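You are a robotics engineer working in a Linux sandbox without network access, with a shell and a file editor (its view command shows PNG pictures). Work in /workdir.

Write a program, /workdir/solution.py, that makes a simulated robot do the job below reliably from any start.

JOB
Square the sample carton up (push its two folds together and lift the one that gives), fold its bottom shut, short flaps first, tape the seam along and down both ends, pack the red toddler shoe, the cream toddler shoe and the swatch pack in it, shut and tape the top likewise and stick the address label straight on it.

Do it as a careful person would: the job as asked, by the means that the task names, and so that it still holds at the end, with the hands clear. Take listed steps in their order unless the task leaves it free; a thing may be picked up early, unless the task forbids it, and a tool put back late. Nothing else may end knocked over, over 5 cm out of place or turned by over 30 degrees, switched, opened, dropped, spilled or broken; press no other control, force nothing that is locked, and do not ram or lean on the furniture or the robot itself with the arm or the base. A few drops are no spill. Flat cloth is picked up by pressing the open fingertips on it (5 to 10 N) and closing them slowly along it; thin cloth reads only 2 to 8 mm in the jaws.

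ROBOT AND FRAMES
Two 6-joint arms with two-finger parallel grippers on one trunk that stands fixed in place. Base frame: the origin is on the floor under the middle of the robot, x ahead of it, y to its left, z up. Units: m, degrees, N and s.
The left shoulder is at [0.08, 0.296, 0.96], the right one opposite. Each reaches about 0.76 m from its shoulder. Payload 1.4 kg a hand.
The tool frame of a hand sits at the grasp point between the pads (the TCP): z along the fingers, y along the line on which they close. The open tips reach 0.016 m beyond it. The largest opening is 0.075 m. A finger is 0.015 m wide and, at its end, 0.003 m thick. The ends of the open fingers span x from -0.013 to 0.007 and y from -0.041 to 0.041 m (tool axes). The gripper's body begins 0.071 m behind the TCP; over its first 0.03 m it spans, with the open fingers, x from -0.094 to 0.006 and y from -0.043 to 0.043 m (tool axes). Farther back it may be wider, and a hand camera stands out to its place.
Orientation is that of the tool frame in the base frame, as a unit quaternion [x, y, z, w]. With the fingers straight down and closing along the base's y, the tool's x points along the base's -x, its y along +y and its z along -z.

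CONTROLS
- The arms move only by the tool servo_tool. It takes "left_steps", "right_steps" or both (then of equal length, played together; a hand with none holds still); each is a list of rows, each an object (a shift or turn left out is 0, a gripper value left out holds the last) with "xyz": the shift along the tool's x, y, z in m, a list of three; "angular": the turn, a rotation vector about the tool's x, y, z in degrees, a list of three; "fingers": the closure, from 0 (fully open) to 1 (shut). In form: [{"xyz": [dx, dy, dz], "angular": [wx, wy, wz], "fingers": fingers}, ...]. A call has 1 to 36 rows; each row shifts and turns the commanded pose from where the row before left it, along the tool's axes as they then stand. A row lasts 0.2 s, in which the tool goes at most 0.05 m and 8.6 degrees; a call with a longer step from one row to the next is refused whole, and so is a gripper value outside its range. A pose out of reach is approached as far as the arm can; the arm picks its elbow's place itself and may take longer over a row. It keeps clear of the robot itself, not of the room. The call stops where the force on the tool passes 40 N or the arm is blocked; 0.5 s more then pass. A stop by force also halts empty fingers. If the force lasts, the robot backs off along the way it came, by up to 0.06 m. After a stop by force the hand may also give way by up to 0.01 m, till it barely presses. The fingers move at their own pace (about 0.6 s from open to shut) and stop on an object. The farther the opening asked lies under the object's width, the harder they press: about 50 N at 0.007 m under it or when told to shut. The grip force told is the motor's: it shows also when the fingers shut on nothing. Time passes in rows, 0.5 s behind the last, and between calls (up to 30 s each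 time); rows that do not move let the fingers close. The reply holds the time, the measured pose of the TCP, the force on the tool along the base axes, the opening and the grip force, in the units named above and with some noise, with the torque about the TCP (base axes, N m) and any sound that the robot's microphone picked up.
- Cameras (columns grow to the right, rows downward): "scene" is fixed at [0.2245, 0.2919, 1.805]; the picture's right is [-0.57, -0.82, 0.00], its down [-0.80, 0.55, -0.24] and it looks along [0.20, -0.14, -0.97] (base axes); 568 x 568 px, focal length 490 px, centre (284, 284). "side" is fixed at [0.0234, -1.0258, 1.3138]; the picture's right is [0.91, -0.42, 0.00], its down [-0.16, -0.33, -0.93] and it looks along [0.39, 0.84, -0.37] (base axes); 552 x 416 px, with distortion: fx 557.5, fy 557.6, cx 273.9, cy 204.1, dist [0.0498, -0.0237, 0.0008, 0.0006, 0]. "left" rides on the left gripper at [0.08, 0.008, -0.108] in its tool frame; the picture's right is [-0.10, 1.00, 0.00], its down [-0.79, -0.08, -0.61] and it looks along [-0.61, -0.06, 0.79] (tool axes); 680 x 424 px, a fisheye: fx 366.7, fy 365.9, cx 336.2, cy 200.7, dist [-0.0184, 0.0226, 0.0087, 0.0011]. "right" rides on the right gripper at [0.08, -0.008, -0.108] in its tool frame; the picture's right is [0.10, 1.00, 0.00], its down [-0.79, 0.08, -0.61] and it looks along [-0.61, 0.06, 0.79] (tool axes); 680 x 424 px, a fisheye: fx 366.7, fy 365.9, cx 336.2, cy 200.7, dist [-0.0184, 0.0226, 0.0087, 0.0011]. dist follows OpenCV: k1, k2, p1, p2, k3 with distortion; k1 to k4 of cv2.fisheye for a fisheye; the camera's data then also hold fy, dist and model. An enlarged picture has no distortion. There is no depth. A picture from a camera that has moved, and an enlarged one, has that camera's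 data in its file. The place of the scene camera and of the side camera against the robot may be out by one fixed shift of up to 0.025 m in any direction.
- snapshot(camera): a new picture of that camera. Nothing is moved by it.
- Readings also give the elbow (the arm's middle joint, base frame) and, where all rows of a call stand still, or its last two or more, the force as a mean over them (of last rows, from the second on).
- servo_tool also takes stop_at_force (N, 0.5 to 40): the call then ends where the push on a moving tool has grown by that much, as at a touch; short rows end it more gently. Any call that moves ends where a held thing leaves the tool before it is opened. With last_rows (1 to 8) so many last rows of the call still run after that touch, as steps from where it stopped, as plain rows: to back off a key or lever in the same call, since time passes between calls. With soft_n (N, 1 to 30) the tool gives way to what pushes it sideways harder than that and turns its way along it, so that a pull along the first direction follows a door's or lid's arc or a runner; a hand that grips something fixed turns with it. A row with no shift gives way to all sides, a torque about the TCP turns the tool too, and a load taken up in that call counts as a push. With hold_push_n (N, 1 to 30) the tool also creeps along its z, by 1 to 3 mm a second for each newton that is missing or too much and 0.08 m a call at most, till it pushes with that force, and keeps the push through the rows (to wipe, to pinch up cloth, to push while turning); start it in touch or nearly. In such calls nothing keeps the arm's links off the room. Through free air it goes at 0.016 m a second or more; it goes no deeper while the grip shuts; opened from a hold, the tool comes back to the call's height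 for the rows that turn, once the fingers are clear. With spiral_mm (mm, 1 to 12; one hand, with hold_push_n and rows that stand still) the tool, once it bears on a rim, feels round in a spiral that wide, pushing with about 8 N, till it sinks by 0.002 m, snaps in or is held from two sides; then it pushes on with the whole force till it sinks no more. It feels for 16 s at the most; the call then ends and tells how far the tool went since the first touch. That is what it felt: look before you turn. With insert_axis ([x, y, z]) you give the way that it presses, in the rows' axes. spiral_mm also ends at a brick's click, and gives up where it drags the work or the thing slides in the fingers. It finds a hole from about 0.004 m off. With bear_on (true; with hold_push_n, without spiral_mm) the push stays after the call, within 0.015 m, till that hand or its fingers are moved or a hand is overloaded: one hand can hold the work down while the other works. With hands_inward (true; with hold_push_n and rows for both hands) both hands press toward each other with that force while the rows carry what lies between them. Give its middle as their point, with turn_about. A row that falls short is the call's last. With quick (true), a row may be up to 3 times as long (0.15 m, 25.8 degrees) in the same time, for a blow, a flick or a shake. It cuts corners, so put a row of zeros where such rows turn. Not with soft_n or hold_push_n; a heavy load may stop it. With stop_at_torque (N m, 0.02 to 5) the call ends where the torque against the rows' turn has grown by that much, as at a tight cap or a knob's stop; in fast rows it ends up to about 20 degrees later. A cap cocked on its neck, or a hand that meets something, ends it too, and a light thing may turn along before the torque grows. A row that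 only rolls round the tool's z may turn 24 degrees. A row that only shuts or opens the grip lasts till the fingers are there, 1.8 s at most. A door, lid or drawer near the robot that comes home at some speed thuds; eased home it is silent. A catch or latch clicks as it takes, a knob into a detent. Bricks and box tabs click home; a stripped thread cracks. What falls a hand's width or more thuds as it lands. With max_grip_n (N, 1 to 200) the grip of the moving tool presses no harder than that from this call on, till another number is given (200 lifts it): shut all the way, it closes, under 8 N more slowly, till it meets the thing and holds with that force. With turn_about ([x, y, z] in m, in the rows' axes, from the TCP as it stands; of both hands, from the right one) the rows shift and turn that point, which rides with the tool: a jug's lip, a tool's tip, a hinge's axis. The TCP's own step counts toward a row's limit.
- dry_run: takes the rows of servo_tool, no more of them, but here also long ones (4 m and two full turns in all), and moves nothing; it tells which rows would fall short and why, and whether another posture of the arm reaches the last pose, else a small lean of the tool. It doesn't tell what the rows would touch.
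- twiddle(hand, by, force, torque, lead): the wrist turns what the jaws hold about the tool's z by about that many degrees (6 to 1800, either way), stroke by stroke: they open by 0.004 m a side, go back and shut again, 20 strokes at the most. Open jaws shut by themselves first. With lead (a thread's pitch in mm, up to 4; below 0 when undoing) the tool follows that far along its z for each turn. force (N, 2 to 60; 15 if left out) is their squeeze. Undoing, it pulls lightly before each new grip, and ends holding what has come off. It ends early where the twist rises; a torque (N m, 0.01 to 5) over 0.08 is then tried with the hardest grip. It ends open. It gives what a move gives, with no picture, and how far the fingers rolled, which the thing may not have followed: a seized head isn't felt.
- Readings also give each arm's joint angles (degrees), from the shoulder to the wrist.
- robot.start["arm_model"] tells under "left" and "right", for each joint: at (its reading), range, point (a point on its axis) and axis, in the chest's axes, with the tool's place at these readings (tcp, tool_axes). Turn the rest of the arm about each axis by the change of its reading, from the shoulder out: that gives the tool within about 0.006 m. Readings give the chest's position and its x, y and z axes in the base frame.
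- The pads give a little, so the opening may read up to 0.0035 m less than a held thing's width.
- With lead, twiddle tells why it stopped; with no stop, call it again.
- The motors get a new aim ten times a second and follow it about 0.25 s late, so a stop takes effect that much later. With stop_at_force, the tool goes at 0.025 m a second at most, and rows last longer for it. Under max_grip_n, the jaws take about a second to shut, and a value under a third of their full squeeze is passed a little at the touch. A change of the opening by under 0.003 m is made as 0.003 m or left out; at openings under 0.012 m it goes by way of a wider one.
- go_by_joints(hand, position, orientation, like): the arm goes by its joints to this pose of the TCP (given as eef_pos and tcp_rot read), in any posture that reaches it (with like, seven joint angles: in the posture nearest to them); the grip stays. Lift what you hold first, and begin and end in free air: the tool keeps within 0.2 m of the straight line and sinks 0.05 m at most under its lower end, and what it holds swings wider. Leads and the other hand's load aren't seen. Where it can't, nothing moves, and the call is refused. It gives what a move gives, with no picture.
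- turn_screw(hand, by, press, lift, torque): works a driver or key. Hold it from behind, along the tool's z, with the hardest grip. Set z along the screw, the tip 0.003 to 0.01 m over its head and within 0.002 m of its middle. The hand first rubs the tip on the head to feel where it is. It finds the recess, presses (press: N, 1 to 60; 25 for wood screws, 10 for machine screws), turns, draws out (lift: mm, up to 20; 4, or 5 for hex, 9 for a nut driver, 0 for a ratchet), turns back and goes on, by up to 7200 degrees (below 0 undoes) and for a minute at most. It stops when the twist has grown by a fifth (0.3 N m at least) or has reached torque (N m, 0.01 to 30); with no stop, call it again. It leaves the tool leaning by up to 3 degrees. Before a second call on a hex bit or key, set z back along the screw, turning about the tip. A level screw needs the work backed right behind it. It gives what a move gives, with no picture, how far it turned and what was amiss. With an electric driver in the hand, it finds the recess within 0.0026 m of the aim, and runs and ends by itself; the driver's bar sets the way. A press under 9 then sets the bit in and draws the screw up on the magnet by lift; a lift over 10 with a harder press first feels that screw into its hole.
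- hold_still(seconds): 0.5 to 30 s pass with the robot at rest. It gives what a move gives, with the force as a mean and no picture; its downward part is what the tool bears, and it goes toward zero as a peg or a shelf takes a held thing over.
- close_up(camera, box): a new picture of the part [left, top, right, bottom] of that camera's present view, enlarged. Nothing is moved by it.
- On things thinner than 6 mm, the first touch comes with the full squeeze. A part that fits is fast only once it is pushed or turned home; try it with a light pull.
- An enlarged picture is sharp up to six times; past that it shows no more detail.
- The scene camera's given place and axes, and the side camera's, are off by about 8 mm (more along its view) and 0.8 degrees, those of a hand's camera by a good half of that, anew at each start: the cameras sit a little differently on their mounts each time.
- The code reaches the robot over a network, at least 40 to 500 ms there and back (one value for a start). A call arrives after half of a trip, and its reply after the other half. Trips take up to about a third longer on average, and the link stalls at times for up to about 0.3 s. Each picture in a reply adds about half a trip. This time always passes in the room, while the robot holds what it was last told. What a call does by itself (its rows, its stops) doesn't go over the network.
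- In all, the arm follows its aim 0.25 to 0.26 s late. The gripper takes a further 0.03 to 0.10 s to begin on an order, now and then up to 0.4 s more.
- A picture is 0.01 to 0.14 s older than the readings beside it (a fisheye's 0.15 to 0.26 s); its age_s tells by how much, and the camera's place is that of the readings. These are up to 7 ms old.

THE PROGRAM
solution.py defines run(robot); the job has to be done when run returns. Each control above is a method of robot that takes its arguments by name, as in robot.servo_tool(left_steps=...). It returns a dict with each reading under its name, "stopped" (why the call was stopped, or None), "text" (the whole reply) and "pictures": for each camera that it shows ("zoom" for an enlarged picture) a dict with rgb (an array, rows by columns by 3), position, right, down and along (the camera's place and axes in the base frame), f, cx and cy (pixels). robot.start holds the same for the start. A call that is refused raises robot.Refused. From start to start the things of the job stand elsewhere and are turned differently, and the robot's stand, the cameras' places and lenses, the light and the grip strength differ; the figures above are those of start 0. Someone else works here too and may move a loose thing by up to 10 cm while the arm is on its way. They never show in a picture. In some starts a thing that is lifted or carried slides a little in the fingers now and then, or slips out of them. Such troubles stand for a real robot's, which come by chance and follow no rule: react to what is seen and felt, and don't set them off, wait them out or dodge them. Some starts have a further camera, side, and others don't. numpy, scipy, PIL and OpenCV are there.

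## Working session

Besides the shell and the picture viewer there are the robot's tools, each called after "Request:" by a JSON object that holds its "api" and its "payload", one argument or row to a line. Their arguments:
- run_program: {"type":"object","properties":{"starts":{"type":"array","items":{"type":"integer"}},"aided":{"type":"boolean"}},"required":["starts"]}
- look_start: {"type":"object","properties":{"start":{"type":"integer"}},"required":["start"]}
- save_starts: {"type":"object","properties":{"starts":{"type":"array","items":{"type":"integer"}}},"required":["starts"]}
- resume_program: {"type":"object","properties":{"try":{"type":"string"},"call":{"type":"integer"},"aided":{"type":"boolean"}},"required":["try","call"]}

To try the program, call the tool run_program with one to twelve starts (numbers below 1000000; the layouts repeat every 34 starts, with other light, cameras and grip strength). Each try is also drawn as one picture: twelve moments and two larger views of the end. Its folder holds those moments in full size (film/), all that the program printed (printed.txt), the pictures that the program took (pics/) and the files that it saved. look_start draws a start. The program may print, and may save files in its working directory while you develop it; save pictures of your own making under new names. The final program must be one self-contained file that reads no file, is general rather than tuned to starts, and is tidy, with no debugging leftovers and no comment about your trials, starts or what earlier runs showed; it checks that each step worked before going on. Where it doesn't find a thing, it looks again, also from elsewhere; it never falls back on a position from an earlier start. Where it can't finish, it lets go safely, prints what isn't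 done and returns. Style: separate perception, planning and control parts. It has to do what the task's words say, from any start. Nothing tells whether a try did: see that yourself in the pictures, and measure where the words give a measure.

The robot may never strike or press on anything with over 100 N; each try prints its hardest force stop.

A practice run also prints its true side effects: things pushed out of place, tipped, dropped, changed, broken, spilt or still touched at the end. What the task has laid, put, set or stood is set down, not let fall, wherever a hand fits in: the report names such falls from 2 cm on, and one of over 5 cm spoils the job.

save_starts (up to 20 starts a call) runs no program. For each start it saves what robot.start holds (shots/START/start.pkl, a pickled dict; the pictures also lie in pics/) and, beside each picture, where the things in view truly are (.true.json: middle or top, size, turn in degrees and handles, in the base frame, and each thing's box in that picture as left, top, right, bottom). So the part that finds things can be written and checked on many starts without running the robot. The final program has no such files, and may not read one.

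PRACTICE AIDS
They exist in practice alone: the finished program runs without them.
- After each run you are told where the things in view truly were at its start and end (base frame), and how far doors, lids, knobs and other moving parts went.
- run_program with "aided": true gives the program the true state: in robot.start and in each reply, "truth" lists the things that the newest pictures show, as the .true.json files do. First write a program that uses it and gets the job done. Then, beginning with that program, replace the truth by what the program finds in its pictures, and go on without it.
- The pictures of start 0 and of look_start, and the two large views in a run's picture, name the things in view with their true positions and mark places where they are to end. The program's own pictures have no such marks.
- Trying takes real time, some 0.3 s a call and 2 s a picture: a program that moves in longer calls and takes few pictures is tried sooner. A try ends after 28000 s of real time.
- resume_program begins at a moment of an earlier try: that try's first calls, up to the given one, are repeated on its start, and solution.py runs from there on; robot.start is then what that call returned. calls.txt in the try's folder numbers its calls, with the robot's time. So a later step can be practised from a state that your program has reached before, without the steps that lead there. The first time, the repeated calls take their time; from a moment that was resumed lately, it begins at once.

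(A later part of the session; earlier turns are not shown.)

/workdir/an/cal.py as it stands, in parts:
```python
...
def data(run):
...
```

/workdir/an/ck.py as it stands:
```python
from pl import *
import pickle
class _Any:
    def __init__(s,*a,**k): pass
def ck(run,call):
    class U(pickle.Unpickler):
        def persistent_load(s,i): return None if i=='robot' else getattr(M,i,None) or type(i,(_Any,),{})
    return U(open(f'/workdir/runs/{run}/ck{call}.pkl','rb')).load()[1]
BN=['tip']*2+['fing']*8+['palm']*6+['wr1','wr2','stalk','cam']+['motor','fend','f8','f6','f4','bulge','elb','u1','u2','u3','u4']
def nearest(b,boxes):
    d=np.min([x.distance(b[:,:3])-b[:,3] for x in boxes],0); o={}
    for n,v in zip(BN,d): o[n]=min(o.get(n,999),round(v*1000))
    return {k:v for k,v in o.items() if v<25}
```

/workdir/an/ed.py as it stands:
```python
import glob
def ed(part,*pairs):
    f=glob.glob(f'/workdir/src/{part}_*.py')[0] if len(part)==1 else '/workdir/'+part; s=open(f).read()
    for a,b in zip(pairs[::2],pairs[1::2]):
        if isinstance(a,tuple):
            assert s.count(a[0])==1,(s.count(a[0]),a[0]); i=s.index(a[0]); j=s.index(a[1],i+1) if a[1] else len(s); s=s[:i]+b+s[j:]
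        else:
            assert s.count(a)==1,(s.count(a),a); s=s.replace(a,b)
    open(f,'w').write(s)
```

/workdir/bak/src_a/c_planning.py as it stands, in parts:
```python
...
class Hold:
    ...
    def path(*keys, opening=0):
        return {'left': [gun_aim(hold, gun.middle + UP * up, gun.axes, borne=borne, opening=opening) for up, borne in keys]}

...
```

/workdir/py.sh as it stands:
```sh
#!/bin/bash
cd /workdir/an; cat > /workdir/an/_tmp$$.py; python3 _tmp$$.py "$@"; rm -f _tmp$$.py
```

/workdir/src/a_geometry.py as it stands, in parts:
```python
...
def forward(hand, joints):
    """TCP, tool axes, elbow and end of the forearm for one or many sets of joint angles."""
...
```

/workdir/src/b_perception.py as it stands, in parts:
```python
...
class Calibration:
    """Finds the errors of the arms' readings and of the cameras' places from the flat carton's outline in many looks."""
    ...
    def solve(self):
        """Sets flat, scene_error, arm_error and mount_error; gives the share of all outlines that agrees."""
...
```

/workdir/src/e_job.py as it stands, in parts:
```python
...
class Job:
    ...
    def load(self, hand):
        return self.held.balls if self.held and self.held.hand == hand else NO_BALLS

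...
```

```bash
cd /workdir && cat dev/h.py && cat an/cal.py && cat an/ge.py
```

```text
# ---------------- dev harness ----------------
import sys as _sys, pickle as _pk, time as _time, traceback as _tb, os as _os
np.set_printoptions(precision=3, suppress=True, linewidth=200)
_logf = None
_print = print
def _p(*a):
    _print(*a, file=_logf, flush=True)
def _print2(*a):
    _p('!!', *a); _print(*a)
class _Rec:
    def __init__(s, robot, calls):
        s._r = robot; s.Refused = robot.Refused; s._f = open('log.pkl', 'wb'); s.calls = calls; s.start = robot.start; s.T = {}; s.fresh = set(); s.npic = 0; s.time = 0
        s._note(robot.start); _pk.dump(('start', {'call': calls}, s._code(robot.start)), s._f)
    def _note(s, r):
        s.time = r.get('time', s.time); s.fresh = set()
        for t in r.get('truth') or []:
            n = t['name']
            if n == 'toddler shoe': n = 'red shoe' if t['size'][2] < 0.0445 else 'cream shoe'
            n = n.replace('sample carton ', ''); s.T[n] = t; s.fresh.add(n)
    @staticmethod
    def _code(r): return {**r, 'pictures': {k: {**p, 'rgb': cv2.imencode('.png', np.asarray(p['rgb'], np.uint8))[1]} for k, p in r.get('pictures', {}).items()}}
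    def __getattr__(s, name):
        def call(**kw):
            r = getattr(s._r, name)(**kw); s.calls += 1; s._note(r); _pk.dump((name, kw, s._code(r)), s._f); s._f.flush()
            if r.get('pictures'): _p('   pic', s.calls, name, kw['camera'])
            return r
        return call
def _true_carton(T, fresh):
    th = [abs(o - T[k]['now']) for k, o in (('right wall', 0), ('left wall', 0), ('back wall', 180)) if k in fresh]
    def fit(t):
        c, s = cos_sin(t); u = np.array([c, 0, s]); n = np.array([-s, 0, c]); A = []; B = []
        mid = {'front': np.zeros(3), 'left': np.array([-.12, 0, .0018]) + .085 * u + .0018 * n, 'right': np.array([.12, 0, .0018]) + .085 * u - .0018 * n, 'back': .17 * u + [0, 0, .0036]}
        for k, m in mid.items():
            if k + ' wall' in fresh: A.append(m); B.append(T[k + ' wall']['centre'])
            for e, sg in (('bottom', -1), ('top', 1)):
                if f'{k} {e} flap' in fresh: A.append(m + LEFTWARD * sg * (.0505 if k in ('front', 'back') else .0468)); B.append(T[f'{k} {e} flap']['pivot'])
        if len(A) < 3 or np.linalg.svd(np.array(A) - np.mean(A, 0))[1][1] < .02: return None
        A = np.array(A); B = np.array(B); R, e = Rotation.align_vectors(B - B.mean(0), A - A.mean(0)); R = R.as_matrix()
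        return e, B.mean(0) + R @ (.085 * u + [0, 0, .0018] - A.mean(0)), R, t
    return fit(th[0] if th else 90)
def _mm(v): return '[' + ' '.join('%d' % round(x * 1000) for x in v) + ']'
def _state(r):
    c = _true_carton(r.T, r.fresh); g = lambda k: '%d' % r.T[k]['now'] if k in r.fresh else '-'
    return ('c%s h%d t%d w%d ' % (_mm(c[1]), heading_of(c[2][:, 0]), math.degrees(math.asin(np.clip(c[2][2, 1], -1, 1))), c[3]) if c else '') + ' '.join(e[0] + ':' + ','.join(g(f'{k} {e} flap') for k in ('left', 'right', 'front', 'back')) for e in ('bottom', 'top'))
_TRUE = {'gun': ('red tape gun', Gun, 0, 360), 'label': ('address label', Label, -90, 360), 'red shoe': ('red shoe', Shoe, 0, 180), 'cream shoe': ('cream shoe', Shoe, 0, 180), 'swatch pack': ('swatch pack', Swatch, 0, 180)}
def _held(r, job):
    k = job.held and _TRUE[job.held.name][0]
    if k not in r.fresh: return ''
    tcp, R = job.arms.pose(job.held.hand); t = r.T[k]
    return 'H%s' % _mm((t['centre'] - tcp) @ R) + (' y%d t%d' % (t['yaw'], t['tilt']) if job.held.name != 'gun' else '')
def _hook(r, job):
    G = globals(); move = Arms.move
    def move2(self, paths, *a, **k):
        f = _sys._getframe(1); tag = []
        while f and len(tag) < 3:
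            if isinstance(f.f_locals.get('self'), Job) or f.f_code.co_name == 'settle': tag.append(f.f_code.co_name)
            ph = f.f_locals.get('phases') or getattr(f.f_locals.get('stroke'), 'phases', None)
            if isinstance(ph, dict):
                tag += [n.upper() for n, p in ph.items() if p is paths or n == f.f_locals.get('name')]; break
            f = f.f_back
        try: move(self, paths, *a, **k)
        finally:
            _p('%3d %4ds %-24s' % (r.calls, r.time, '.'.join(tag)), ' '.join('%s%s%s' % (h[0], _mm(self.lag(h)), 'f%d' % np.linalg.norm(self.aim[h].push) if self.aim[h].push.any() else '') for h in paths), _state(r), _held(r, job), ' '.join(w for w in self.heard.replace(',', ' ').split() if w.isalpha()))
    Arms.move = move2
    grip = Arms.grip
    def grip2(self, hand, opening, *a):
        if SHOTS and not opening: r.snapshot(camera=hand)
        if SHOTS and opening and job.held: r.snapshot(camera=hand)
        grip(self, hand, opening, *a); tcp, R = self.pose(hand)
        n = min((n for n in r.T if n in [v[0] for v in _TRUE.values()]), key=lambda n: np.linalg.norm(tcp - r.T[n]['centre']), default=None)
        _p('%3d grip %s %.3f -> %.4f' % (r.calls, hand, opening, self.opening(hand)), n and (n, n in r.fresh, 'in tool', _mm((r.T[n]['centre'] - tcp) @ R), 'at', _mm(r.T[n]['centre']), r.T[n]['yaw'], r.T[n]['tilt']))
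    Arms.grip = grip2
    def diff(tag, f, t, per):
        bad = f is None or t is not None and (np.linalg.norm((f.centre - t.centre)[:2]) > .014 or abs(wrap(f.heading - t.heading, per)) > 8)
        _p('   SEE', tag, 'NONE' if f is None else '%s %.1f' % (_mm(f.centre[:2]), f.heading), 'err %s %.1f' % (_mm((f.centre - t.centre)[:2]), wrap(f.heading - t.heading, per)) if f and t else '', 'shear %.0f' % f.shear if getattr(f, 'shear', 0) else '', 'BAD' * bool(bad and f))
        return bad
    li = Look.__init__; seef = open('see.pkl', 'wb')
    def li2(self, view, white, balls=()): li(self, view, white, balls); self.args = white, balls, r.calls
    Look.__init__ = li2
    def rec(name, look, args, f, t):
        d = lambda o: o and (type(o).__name__, vars(o))
        _pk.dump((name, look.view.origin, look.view.axes, *look.args, [d(a) for a in args], d(f), d(t)), seef); seef.flush()
    def finder(name, fn):
        def find(look):
            f = fn(look); k, C, o, per = _TRUE[name]; t = C(np.array(r.T[k]['centre']), r.T[k]['yaw'] + o) if k in r.T else None
            rec(name, look, (), f, t)
            if t and not f and not (look.view.shows(look.view.project(t.centre)) and look.at(look.hidden, [t.centre])[0] < .5): return f
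            return t if diff(name, f, t, per) and HELP and t else f
        return find
    for n in FINDERS: FINDERS[n] = finder(n, FINDERS[n])
    fc = G['find_carton']
    def fc2(look, e, *a, **k):
        t0 = _time.process_time(); f = fc(look, e, *a, **k); c = _true_carton(r.T, r.fresh)
        a = (e, *a); e = f or e; t = c and replace(e, centre=c[1], heading=e.heading + wrap(heading_of(c[2][:, 0]) - e.heading, 180))
        rec('carton', look, a, f, t); free = look.hidden[look.view.silhouette(e.boxes())].mean() < .05
        return t if diff('carton %.1fs' % (_time.process_time() - t0), f, t, 180) and HELP and t and (f or free) else f
    G['find_carton'] = fc2
    fl = G['find_label_over_carton']; ib = G['is_background']
    def fl2(look, e):
        f = fl(look, e); k = r.T['address label']; t = Label(np.array(k['centre']), k['yaw'] - 90); rec('label over', look, (e,), f, t)
        diff('label over %s z%d t%d' % (_mm((t.centre - job.carton.centre) @ job.carton.axes)[:-4], (t.centre - e.centre)[2] * 1000, k['tilt'] - e.slope), f, t, 180); return f
    G['find_label_over_carton'] = fl2
    def ib2(views):
        a, b = (cv2.getRectSubPix(v.rgb, (15, 9), v.project(p).tolist()).mean((0, 1)) + 4 for v, p in views); _p('   BG', views[0][0].project(views[0][1]).round(), (b / a).round(2)); return ib(views)
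    G['is_background'] = ib2
    take = Job.lift
    def take2(self, *a):
        take(self, *a)
        if SHOTS: r.snapshot(camera=self.held.hand)
    Job.lift = take2
    ready = Job.ready
    def ready2(self, plan):
        s = ready(self, plan); _p('   PLAN strain %.2f' % s.strain); return s
    Job.ready = ready2
    fr = G['find_route']
    def fr2(*a):
        t0 = _time.process_time(); w = fr(*a)
        if w[1] > .002: _p('   ROUTE', a[0], 'fails by %.3f %.1fs' % (w[1], _time.process_time() - t0))
        return w
    G['find_route'] = fr2
    solve = Calibration.solve
    def solve2(self):
        a = solve(self); c = _true_carton(r.T, r.fresh); _p('   CAL %.2f' % a, _mm(self.scene_error[0]), {h: (o.round(1), _mm(s)) for h, (o, s) in self.arm_error.items()}, c and _mm((self.flat.centre - c[1])[:2])); return a
    Calibration.solve = solve2
_CLASSES = {c.__name__: c for c in (Arms, Eyes, Bench, Aim, View, Carton, FlatCarton, Gun, OverturnedGun, Shoe, Swatch, Label, Hold, Placed, Box, Job, Look, Held)}
def _blank_job():
    G = globals(); A, E = Arms, Eyes; G['Arms'] = G['Eyes'] = lambda r: None
    j = Job(None); G['Arms'], G['Eyes'] = A, E; return j
def run(robot):
    global _logf
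    _logf = open('trace.txt', 'w'); r = _Rec(robot, int(RES[1]) if RES else 0); first = 0
    class P(_pk.Pickler):
        def persistent_id(s, o): return 'robot' if o is r else o.__name__ if isinstance(o, type) and _CLASSES.get(o.__name__) is o else None
    class U(_pk.Unpickler):
        def persistent_load(s, i): return r if i == 'robot' else _CLASSES[i]
    if RES: first, job, r.T = U(open(f'/workdir/runs/{RES[0]}/ck{RES[1]}.pkl', 'rb')).load()
    else: job = Job(r)
    for k in ('carton', 'station'):
        c = getattr(job, k)
        if isinstance(c, Carton) and len(c.upper) == 2: setattr(job, k, replace(c, upper=c.upper + c.upper[1:], lower=c.lower + c.lower[1:]))
    for k, v in vars(Job(r) if not RES else _blank_job()).items(): vars(job).setdefault(k, v)
    globals()['TRIES'] = TRIES if RETRY else 1; globals()['print'] = _print2; _hook(r, job); t0 = _time.time()
    for i, (name, step) in list(enumerate(job.steps()))[first:STOP]:
        job.arms.reading = {k: v for k, v in job.arms.reading.items() if k != 'pictures'}; job.eyes.scene.rgb = job.eyes.scene.rgb[..., :0]
        P(open(f'ck{r.calls}.pkl', 'wb')).dump((i, job, r.T)); _p(f'=== {i} {name} (call {r.calls}, real {_time.time() - t0:.0f}s)')
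        try: step()
        except Exception as e:
            _p(_tb.format_exc()[-900:] if not isinstance(e, Trouble) else 'TROUBLE %s' % e); print('FAILED', i, name, repr(e)[:200]); r.snapshot(camera='scene'); return
    print('done', r.time)
"""offline calibration from a run's log"""
from ck import *
import glob,re
H={}; exec(open('/workdir/dev/h.py').read().split('def _true_carton')[1].split('def _mm')[0].join(['def _true_carton','']),M.__dict__,H)
def V(p): return View({**p,'rgb':cv2.imdecode(p['rgb'],1) if p['rgb'].ndim<3 else p['rgb']})
def data(run):
    f=open(f'/workdir/runs/{run}/log.pkl','rb'); HL={'left':[],'right':[]}; T={}
    while 1:
        n,kw,r=pickle.load(f); T.update(names(r.get('truth')))
        if 'left_joint angles' in r: rd=r
        if n=='snapshot':
            v=V(r['pictures'][kw['camera']])
            if kw['camera']=='scene': white=table_white(v); HL={'left':[],'right':[]}
            else: HL[kw['camera']].append((Look(v,table_white(v)),np.delete(rd[kw['camera']+'_joint angles'],2)))
        if n=='close_up' and HL['left']: lk=Look(V(r['pictures']['zoom']),white); break
    c=H['_true_carton'](T,set(T)); tr=c and FlatCarton(c[1],heading_of(c[2][:,0]))
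    return find_carton(lk,find_flat_carton(lk)),lk,HL,tr
def overlay(c,path):
    ims=[]
    for lk,v,d in zip(c.looks[1:],c.views[1:],c.distances[1:]):
        im=lk.view.rgb.copy(); im[np.abs(d)<1]=(0,255,255); P=edge_points(c.flat.boxes())[outline_of(v,c.flat.boxes())]
        for p in v.project(P): cv2.circle(im,tuple(int(x) for x in p.round()),3,(255,0,0),-1)
        h='left' if len(ims)<len(c.hand_looks['left']) else 'right'
        for p in (c.tips[h] if c.tips[h] is not None else []): cv2.circle(im,tuple(int(x) for x in p.round()),5,(0,255,0),-1)
        ims.append(cv2.resize(im,(340,212),interpolation=cv2.INTER_AREA))
    ims+=[ims[0]*0]*(-len(ims)%5); cv2.imwrite(path,np.vstack([np.hstack(ims[i:i+5]) for i in range(0,len(ims),5)])[...,::-1])
"""per grip of the left hand: jaw heading; along the jaws: hand estimate - truth, and how far the thing was off the jaws' middle before; rise of the hand"""
from ck import *
import glob,re
def one(run):
    L=load(run); cks=sorted(int(f.split('/ck')[1][:-4]) for f in glob.glob(f'/workdir/runs/{run}/ck*.pkl')); err=ck(run,cks[1]).arms.error; o=[]
    def pose(i):
        t,R,_,_=forward('left',np.delete(L[i][2]['left_joint angles'],2)+err['left'][0]); return t+err['left'][1],R
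    for l in open(f'/workdir/runs/{run}/trace.txt'):
        m=re.match(r" *(\d+) grip left 0.000 -> (\S+) \('(red tape gun|swatch pack|red shoe|cream shoe)'",l)
        if not m or float(m[2])<.015: continue
        i=int(m[1]); (t0,_),(t1,R)=pose(i-1),pose(i); y=R[:,1]*np.sign(R[0,1]+R[1,1]*.3)
        g=lambda k:min((np.array(t['centre']) for t in L[k][2]['truth'] if t['name'][-4:]==m[3][-4:]),key=lambda c:np.linalg.norm(c-t1),default=None)
        a,b=g(i-1),g(i)
        if a is None or b is None: continue
        o.append('%s@%d:%+d/%+d'%({'red tape gun':'G','swatch pack':'S','red shoe':'R','cream shoe':'C'}[m[3]],heading_of(y),1000*((t1-b)@y+(.0175*(R[:,1]@y) if 'gun' in m[3] else 0)),1000*((b-a)-(t1-t0))@y))
    e=np.median([[float(x) for x in m.split()] for m in re.findall(r'SEE carton.*err \[(.*?)\]',open(f'/workdir/runs/{run}/trace.txt').read())],axis=0)
    return run[1:3]+':'+run[9:]+' scene %s '%e.round().astype(int)+' '.join([x for x in o if x[0]=='G'][:2]+[x for x in o if x[0]!='G'])
pmap(one,[d.split('/')[-2] for d in sorted(glob.glob(f'/workdir/runs/{sys.argv[1]}_start*/see.pkl'))])
```

```bash
cd /workdir && cat an/cal2.py an/cal3.py | head -150; cd an && timeout 500 python3 fake.py 10 17 2>&1 | tail -12
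```

```text
"""true camera pose of each calibration view -> views.pkl"""
from cal import *
from scipy.optimize import least_squares
def one(run):
    fl,lk,HL,tr=data(run)
    if not tr: return None
    c=Calibration(fl,lk,HL); c.solve(); out=[]; k=1; Y=yaw(wrap(tr.heading-c.flat.heading,180))
    for h in SIDE:
        for look,q in HL[h]:
            v,d,sp=c.views[k],c.distances[k],c.spills[k]; k+=1
            cover=signed_distance(morph(look.dark,cv2.MORPH_OPEN,5)|look.hidden); P=edge_points(c.flat.boxes()); P=P[outline_of(v,c.flat.boxes())&(sample(cover,v.project(P))>6)]
            f=lambda x:sample(d,v.placed(v.origin+x[:3]/1000,from_rotvec(x[3:])@v.axes).project(P))+sp
            def r(x): o=f(x); return np.r_[o/np.sqrt(1+(o/2)**2),x/[30,30,30,5,5,5]]
            s=least_squares(r,np.zeros(6)); x=s.x; J=s.jac
            o=v.origin+x[:3]/1000; o=at_height(tr.centre+Y@(o-c.flat.centre),o[2])
            out.append(dict(h=h,q=q,o=o,R=Y@from_rotvec(x[3:])@v.axes,cov=np.linalg.inv(J.T@J),cam=(c.cameras[h].origin,c.cameras[h].axes),tips=c.tips[h],ray=None if c.tips[h] is None else c.mount_error[h],x=x,rms=np.median(np.abs(f(x)))))
    return run,out
if __name__=='__main__':
    from multiprocessing import Pool
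    R={d.split('_start')[1].split('/')[0]:d.split('/')[-2] for d in sorted(glob.glob('/workdir/runs/0[56]*_start*/ck0.pkl'))}
    D=[d for d in Pool(2).map(one,R.values()) if d]; pickle.dump(D,open('views.pkl','wb'))
    X=np.array([v['x'] for _,o in D for v in o]); print(len(D),X.std(0).round(2),np.median([v['rms'] for _,o in D for v in o]),np.median([np.sqrt(np.diag(v['cov'])) for _,o in D for v in o],0).round(2))
"""variance components of the arms' true error"""
from pl import *
import pickle
from scipy.optimize import minimize,least_squares
from scipy.linalg import block_diag,cho_factor,cho_solve
D=pickle.load(open('views.pkl','rb')); RAD=np.pi/180
def cam(h,q,c):
    t,R,_,_=forward(h,q); return t+R@c[0],R@c[1]
def dif(a,b): return np.r_[(a[0]-b[0])*1000,rotvec(a[1]@b[1].T)]
def torque(h,q):
    t,R,e,f=forward(h,q+np.vstack([np.zeros(6),np.eye(6)*.01])); w=t-R@WRIST_TO_TCP
    U=(t+R@(-.035,0,-.11))[:,2]*7+w[:,2]*3.5+f[:,2]*8+e[:,2]*12
    return -(U[1:]-U[0])/(.01*RAD)
def rot_at(p,o,R): return np.vstack([np.cross(R.T,o-p).T*1000*RAD,R])
S=[]
for run,vs in D:
    for h in SIDE:
        W=[v for v in vs if v['h']==h]
        x0=least_squares(lambda x:np.r_[np.concatenate([dif((v['o'],v['R']),cam(h,v['q']+x,v['cam']))/[8,8,8,.7,.7,.7] for v in W]),x/2],np.zeros(6)).x
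        G={}; y=[]; last=np.array([-70,-8,100,76,90,-40]); 
        for k,v in enumerate(W):
            q=v['q']+x0; c0=cam(h,q,v['cam']); J=np.array([dif(cam(h,q+e*.01,v['cam']),c0)/.01 for e in np.eye(6)]).T
            y.append(dif((v['o'],v['R']),c0)+J@x0); tau=torque(h,q); t,R,e,f=forward(h,q); own=np.eye(len(W))[k]; mv=np.sign(v['q']-last); last=v['q']
            sw=yaw(-SIDE[h]*q[0]); fr=[(arm_base(h),sw),(e,sw@turn(LEFTWARD,q[1])),(f,sw@turn(LEFTWARD,q[1]+q[2])),(t-R@WRIST_TO_TCP,sw@turn(LEFTWARD,q[1]+q[2]+q[3]))]
            g={'shift':np.eye(6)[:,:3],'basetilt':rot_at(arm_base(h),c0[0],EYE),'slide':np.vstack([c0[1][:,:2],np.zeros((3,2))]),'slidez':np.r_[c0[1][:,2],0,0,0][:,None],'twist':np.vstack([np.zeros((3,3)),c0[1]]),
               'linkt':np.hstack([np.vstack([A,0*A]) for _,A in fr]),'linkr':np.hstack([rot_at(p,c0[0],A) for p,A in fr]),'nt':np.kron(own,np.eye(6)[:,:3]),'nr':np.kron(own,np.eye(6)[:,3:])}
            for j in range(6):
                c=J[:,j:j+1]; g['off%d'%j]=c; g['noise%d'%j]=c*own; g['gear%d'%j]=c*(q[j]-(0,20,80,40,90,0)[j])/57; g['Mmv%d'%j]=c*mv[j]; g['Moff%d'%j]=c
                if j: g['Mflex%d'%j]=c*tau[j]; g['flex%d'%j]=c*tau[j]
                if j>2: g['Mplay%d'%j]=c*np.tanh(tau[j]/.05)
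            for n,a in g.items(): G.setdefault(n,[]).append(a)
        S.append((np.concatenate(y),{n:np.vstack(a) for n,a in G.items()},block_diag(*[v['cov'] for v in W]),run,h))
def fit(rand,mean):
    rn=[n for n in S[0][1] if n.rstrip('012345') in rand.split() or n in rand.split()]; mn=[n for n in S[0][1] if n[0]=='M' and (n[1:].rstrip('012345') in mean.split() or n[1:] in mean.split())]
    Ks=[np.array([G[n]@G[n].T for n in rn]+[C]) for _,G,C,*_ in S]; Xs=[np.hstack([G[n] for n in mn]+[0*y[:,None]]) for y,G,*_ in S]
    def nll(s,full=False):
        I=[np.linalg.inv(np.tensordot(s**2,K,1)+1e-4*np.eye(K.shape[1])) for K in Ks]; A=sum(X.T@i@X for X,i in zip(Xs,I))+1e-6*np.eye(len(mn)+1); b=np.linalg.solve(A,sum(X.T@i@s_[0] for X,i,s_ in zip(Xs,I,S)))
        v=0; g=0
        for X,i,K,s_ in zip(Xs,I,Ks,S):
            r=s_[0]-X@b; a=i@r; v+=.5*(r@a-np.linalg.slogdet(i)[1]); g=g+s*np.einsum('kij,ij->k',K,i-np.outer(a,a))
        return (b,np.sqrt(np.diag(np.linalg.inv(A)))) if full else (v,g)
    r=minimize(nll,np.full(len(rn)+1,.7),jac=True,method='L-BFGS-B'); b,e=nll(r.x,True)
    print('nll %.1f'%r.fun,' '.join('%s=%.2f'%(n,abs(x)) for n,x in zip(rn+['pix'],r.x) if abs(x)>.01),'|',' '.join('%s=%.2f(%.2f)'%(n[1:],x,s) for n,x,s in zip(mn,b,e)))
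if __name__=='__main__':
    B='off slide slidez twist noise nt nr'
    fit(B+' shift',''); fit(B+' shift','flex mv play'); fit(B+' shift basetilt linkt linkr gear flex','flex mv play')
10 cpu 43 calls 365 t 1271 15: [high lab 1.10]
17 cpu 28 calls 353 t 1235 9: [room -29 60] [room -30 60]
```

```bash
cd /workdir && cat an/ck.py | head -40; cat > an/cal4.py <<'E'
"""relative error (scene vs left hand along the jaws) for calibration variants"""
from cal import *
import os
def grips(run):
    L=load(run); o=[]
    for l in open(f'/workdir/runs/{run}/trace.txt'):
        m=re.match(r" *(\d+) grip left 0.000 -> (\S+) \('(red tape gun|swatch pack|red shoe|cream shoe)'",l)
        if not m or float(m[2])<.015: continue
        i=int(m[1]); q=np.delete(L[i][2]['left_joint angles'],2); t1=forward('left',q)[0]
        b=min((np.array(t['centre']) for t in L[i][2]['truth'] if t['name'][-4:]==m[3][-4:]),key=lambda c:np.linalg.norm(c-t1),default=None)
        if b is not None and m[3] not in [x[0] for x in o]: o.append((m[3],q,b))
    return o
def prep(run):
    try: return run,data(run),grips(run)
    except Exception as e: return None
def runs():
    if not os.path.exists('/tmp/cal4.pkl'):
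        from multiprocessing import Pool
        R={d.split('_start')[1].split('/')[0]:d.split('/')[-2] for d in sorted(glob.glob('/workdir/runs/0[56]*_start*/ck0.pkl')) if '057_' not in d and '058_' not in d}
        pickle.dump([(r,grips(r)) for r in R.values()],open('/tmp/cal4.pkl','wb'))
    return pickle.load(open('/tmp/cal4.pkl','rb'))
def score(c,tr,G):
    e=(c.flat.centre-tr.centre)*[1,1,0]; o=[]
    for n,q,b in G:
        t,R,_,_=forward('left',q+c.arm_error['left'][0]); t=t+c.arm_error['left'][1]; y=R[:,1]*np.sign(R[0,1]+R[1,1]*.3)
        o.append(1000*((t-b)@y+(.0175*(R[:,1]@y) if 'gun' in n else 0)-e@y))
    return o
E
./py.sh <<'E'
from cal4 import *
def one(a):
    run,G=a; fl,lk,HL,tr=data(run)
    if not tr: return run,[]
    out=[]
    for sp in ([0.8,0.8,0.8,2.5,2.5,2.5]+[0.006]*3+[0.005,0.005,0.011]+[0.4]*3+[1],[0.45,0.25,0.4,2.3,1.6,2.0]+[0.0063]*3+[0.003,0.003,0.0075]+[0.35]*3+[1]):
        Calibration.HAND_SPREAD=sp; c=Calibration(fl,lk,HL); c.solve(); out.append(score(c,tr,G))
    return run,out,np.round(np.concatenate(c.tip_misfit)*3).astype(int)
from multiprocessing import Pool
R=[r for r in Pool(2).map(one,runs()) if r[1]]
for r,o,t in R: print(r,' | '.join(' '.join('%+3d'%x for x in v) for v in o),t)
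for k in range(2): print(np.sqrt(np.mean(np.concatenate([o[k] for _,o,_ in R])**2)))
E
```

```text
from pl import *
import pickle
class _Any:
    def __init__(s,*a,**k): pass
def ck(run,call):
    class U(pickle.Unpickler):
        def persistent_load(s,i): return None if i=='robot' else getattr(M,i,None) or type(i,(_Any,),{})
    return U(open(f'/workdir/runs/{run}/ck{call}.pkl','rb')).load()[1]
BN=['tip']*2+['fing']*8+['palm']*6+['wr1','wr2','stalk','cam']+['motor','fend','f8','f6','f4','bulge','elb','u1','u2','u3','u4']
def nearest(b,boxes):
    d=np.min([x.distance(b[:,:3])-b[:,3] for x in boxes],0); o={}
    for n,v in zip(BN,d): o[n]=min(o.get(n,999),round(v*1000))
    return {k:v for k,v in o.items() if v<25}
056_start68  +2  +2  +1  +2 |  +1  +1  +0  +1 [ 1  0  0  0  1 -1 -1  0]
056_start69  +2 |  +2 [-2 -2  0 -1  1  0  0 -1]
056_start70  +0 |  +0 [ 0 -2 -2  0  2  0  0 -1]
051_start71  -3  -3  +1  -7 |  -3  -2  +2  -6 [ 1 -1  0 -1  0  0  2 -1]
051_start72  +3  +5  -4  -8 |  +2  +2  -1  -5 [ 1  0  0 -1 -1 -1 -1 -3]
051_start73  +1  -5  +2  +2 |  +1  -3  +2  +2 [ 0  0  0  0  0 -1 -1  0]
056_start74  |  [ 0 -2 -1  0  2  0  0  0]
056_start76  -2  -1  -1  -2 |  -2  +0  -1  -4 [-1 -2  0 -1  0 -2  0 -2]
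056_start83  |  [ 0 -1 -1 -1 -2 -1 -1 -1]
056_start93  +5  +2  +4  -8 |  +5  +2  +3  -6 [ 0  1  2 -1  1 -1  1 -1]
056_start75  +5  +5  -6 -12 |  +4  +6  -5 -12 [-1 -1 -1 -1 -2  0 -2  0]
059_start77  +1  +2  +2  +0 |  +1  +3  +2  +0 [ 0 -1  0  0  1  0 -2 -1]
059_start78  +1 |  +0 [-1 -1  0 -1  2  0 -1 -1]
059_start79  +1  +0  +0  -7 |  +0  +1  +0  -3 [ 1  0  0  1  1 -1 -1 -2]
059_start80  +0  +1  -3  -4 |  +0  +2  -3  -2 [ 2  0 -1 -1  1 -1  0 -1]
059_start81  +1  +2  +1  -1 |  +1  +2  +1  -1 [-1 -2 -1 -2 -1 -1  1  0]
059_start82  +3 -14  +4  -1 |  +0  -9  +3  -5 [ 0 -1 -1  1 -2  0 -1 -1]
059_start84  +3  +0  +0  -8 |  +2  +0  +0  -7 [ 0  0 -2 -1 -1 -1  2 -1]
059_start85  +1  +5  -1  +4 |  +1  +4  -2  +2 [-1  0  0  1  0 -1  1  0]
4.522815123560179
3.7416044359362024
```

```bash
cd /workdir && ./py.sh <<'E'
from ed import ed
ed('b',"HAND_SPREAD = [0.8, 0.8, 0.8, 2.5, 2.5, 2.5] + [0.006] * 3 + [0.005, 0.005, 0.011] + [0.4] * 3 + [1]\n","HAND_SPREAD = [0.45, 0.25, 0.4, 2.3, 1.6, 2.0] + [0.0063] * 3 + [0.003, 0.003, 0.0075] + [0.35] * 3 + [1]\n    OUTLINE_WEIGHT, TIP_WEIGHT = 0.25, 0.33\n",
 "self.tips[hand]).ravel() / 3)","self.tips[hand]).ravel() * self.TIP_WEIGHT)","[0.25 * off /","[self.OUTLINE_WEIGHT * off /")
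E
./py.sh <<'E'
from cal4 import *
def one(a):
    run,G=a; fl,lk,HL,tr=data(run)
    if not tr or not G: return run,[]
    out=[]; ee=[]
    for ow,tw in ((.25,.6),(.12,.33),(.12,.6),(.06,.4)):
        Calibration.OUTLINE_WEIGHT=ow; Calibration.TIP_WEIGHT=tw; c=Calibration(fl,lk,HL); a=c.solve(); out.append(score(c,tr,G)); ee.append('%d/%.2f'%(1000*np.linalg.norm((c.flat.centre-tr.centre)[:2]),a))
    return run,out,ee
from multiprocessing import Pool
R=[r for r in Pool(2).map(one,runs()) if r[1]]
for r,o,t in R: print(r[-2:],' | '.join(' '.join('%+3d'%x for x in v) for v in o),*t)
for k in range(4): print(np.sqrt(np.mean(np.concatenate([o[k] for _,o,_ in R])**2)))
E
```

```text
68  +1  +1  +0  +1 |  +0  +2  -1  +1 |  +0  +1  +0  +1 |  +0  +2  -1  +0 7/0.83 6/0.72 6/0.72 6/0.71
69  +1 |  +0 |  +0 |  -1 7/0.93 6/0.91 6/0.91 0/0.70
70  +1 |  +0 |  +1 |  +1 9/0.91 7/0.80 7/0.80 5/0.63
71  -3  -2  +1  -6 |  +0  +3  +0  -1 |  +0  +3  +0  -1 |  +8 +10  -6  +6 5/0.87 4/0.79 4/0.78 10/0.60
72  +2  +2  -1  -5 |  +0  +0  +0  -1 |  +0  +0  +0  -2 |  +3  +4  -5  -7 10/0.90 3/0.75 4/0.72 9/0.43
73  +1  -4  +2  +2 |  +1  -3  +2  +2 |  +1  -3  +2  +2 |  +0  -2  +1  +1 10/0.95 9/0.91 9/0.91 7/0.88
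76  -2  +0  -1  -3 |  -1  +0  +0  +1 |  -1  +0  +0  +1 |  -3  -5  -3  +7 6/0.94 2/0.83 2/0.81 6/0.53
93  +4  +1  +2  -5 |  +6  +3  +6  -7 |  +5  +3  +5  -7 |  +9  +9 +11  -6 2/0.88 3/0.83 3/0.83 15/0.54
75  +4  +6  -5 -11 |  +9 +10 -18 -22 |  +9 +10 -18 -22 | +10  +9 -24 -26 3/0.87 5/0.72 5/0.71 11/0.66
77  +1  +3  +2  +0 |  +0  +3  +3  +0 |  +0  +3  +3  +0 |  +0  +3  +3  +0 12/0.92 12/0.87 12/0.87 12/0.81
78  +0 |  -4 |  -4 |  -6 8/0.95 8/0.85 8/0.83 4/0.61
79  +0  +1  +0  -3 |  +0  +0  +2  -6 |  +0  +0  +2  -6 |  +0  +0  +2  -5 3/0.88 1/0.80 2/0.80 2/0.65
80  +0  +3  -3  -3 |  +0  +3  -3  -2 |  -1  +4  -3  -2 |  -3  +8  -6  -4 4/0.92 7/0.83 7/0.84 13/0.67
81  +1  +3  +1  +0 |  +0  +3  +0  +1 |  +0  +3  +0  +1 |  -5  -1  -6  -1 3/0.84 4/0.72 4/0.74 8/0.49
82  +0  -9  +2  -6 |  +0 -10  +2  -6 |  +0 -10  +2  -6 |  +0  -8  +2  -6 13/0.86 12/0.81 12/0.80 8/0.59
84  +3  +0  +0  -7 |  +3  +2  +1  -3 |  +4  +2  +1  -3 |  +2  +2  -1  +3 6/0.95 3/0.88 3/0.87 5/0.69
85  +1  +4  -2  +3 |  +1  +3  -2  +1 |  +1  +3  -2  +1 |  +0  +1  -4  +0 1/0.93 2/0.86 1/0.87 2/0.77
3.6714877131592805
5.201669866587764
5.193637030808546
7.026307535466724
```

```bash
cd /workdir && ./py.sh <<'E'
from ed import ed
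ed('b',"OUTLINE_WEIGHT, TIP_WEIGHT = 0.25, 0.33\n","PASSES = ((40, 0.05), (20, 0.1), (8, 0.25), (3, 0.4), (1.5, 0.25))\n",
 "* self.TIP_WEIGHT)","/ 2)","[self.OUTLINE_WEIGHT * off / np.sqrt(1 + (off / scale) ** 2) / max(1, scale / 4),","[weight * off / np.sqrt(1 + (off / scale) ** 2),",
 "for scale in (40, 20, 8, 3, 1.5):","for scale, weight in self.PASSES:")
E
./py.sh <<'E'
from cal4 import *
P0=Calibration.PASSES[:4]
def one(a):
    run,G=a; fl,lk,HL,tr=data(run)
    if not tr or not G: return run,[]
    out=[]; ee=[]
    for last in (((1.5,.4),),((1.5,.25),),((2,.15),),((2.5,.08),)):
        Calibration.PASSES=P0+last; c=Calibration(fl,lk,HL); a=c.solve(); out.append(score(c,tr,G)); ee.append('%d/%.2f'%(1000*np.linalg.norm((c.flat.centre-tr.centre)[:2]),a))
    return run,out,ee
from multiprocessing import Pool
R=[r for r in Pool(2).map(one,runs()) if r[1]]
for r,o,t in R: print(r[-2:],' | '.join(' '.join('%+3d'%x for x in v) for v in o),*t)
for k in range(4): print(np.sqrt(np.mean(np.concatenate([o[k] for _,o,_ in R])**2)))
E
```

```text
68  +2  +0  +1  +0 |  +1  +1  +0  +1 |  +1  +2  +0  +1 |  +0  +2  +0  +1 8/0.89 6/0.83 6/0.82 6/0.75
69  +3 |  +1 |  +0 |  +0 7/0.96 7/0.93 6/0.94 5/0.92
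70  +1 |  +1 |  +1 |  +1 9/0.92 9/0.90 9/0.90 8/0.82
71  -4  -3  +1  -8 |  -3  -2  +2  -6 |  -2  -1  +1  -5 |  +0  +2  +0  -1 6/0.89 5/0.87 4/0.87 4/0.83
72  +2  +3  -2  -6 |  +2  +2  -1  -5 |  +1  +1  -1  -4 |  +0  +0  +0  -2 11/0.91 10/0.89 10/0.89 5/0.73
73  +1  -4  +2  +2 |  +1  -4  +2  +2 |  +1  -3  +2  +2 |  +1  -3  +2  +2 11/0.96 10/0.95 10/0.94 9/0.91
76  -3  -1  -2  -4 |  -2  +0  -1  -3 |  -2  +0  -1  -2 |  -1  +0  +0  +1 6/0.95 6/0.94 5/0.92 2/0.83
93  +2  +0  +0  -4 |  +4  +1  +3  -6 |  +5  +2  +4  -6 |  +6  +3  +5  -7 3/0.92 2/0.88 2/0.87 3/0.86
75  +4  +6  -4 -11 |  +4  +6  -5 -11 |  +4  +6  -6 -12 |  +9  +9 -17 -21 3/0.88 3/0.87 3/0.85 5/0.72
77  +2  +4  +3  +0 |  +1  +3  +2  +0 |  +1  +3  +3  +0 |  +1  +4  +3  +0 13/0.94 13/0.91 12/0.90 12/0.87
78  +1 |  +0 |  -1 |  -3 9/0.96 8/0.95 8/0.93 8/0.85
79  +0  +1  +0  -3 |  +0  +1  +0  -3 |  +0  +1  +0  -3 |  +0  +0  +1  -5 4/0.94 3/0.88 3/0.85 2/0.82
80  +0  +2  -3  -4 |  +0  +2  -3  -2 |  +0  +2  -2  -1 |  +0  +3  -3  -1 4/0.96 4/0.93 4/0.92 7/0.85
81  +1  +1  +1  -3 |  +1  +2  +1  +0 |  +1  +3  +1  +0 |  -2  +1  -3  +0 3/0.89 3/0.85 4/0.83 5/0.71
82  +3 -10  +5  -1 |  +0 -10  +3  -5 |  +0 -10  +3  -5 |  +0 -10  +3  -6 12/0.91 13/0.85 13/0.83 11/0.81
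84  +3  +0  +0  -8 |  +3  +0  +0  -7 |  +3  +1  +1  -5 |  +4  +3  +1  -2 7/0.95 6/0.95 4/0.92 2/0.89
85  +1  +4  -1  +2 |  +1  +4  -2  +2 |  +1  +4  -2  +3 |  +1  +3  -2  +1 2/0.93 1/0.93 1/0.92 2/0.86
3.8913440158731523
3.6876506701811658
3.7526946688548284
5.077194414329774
```

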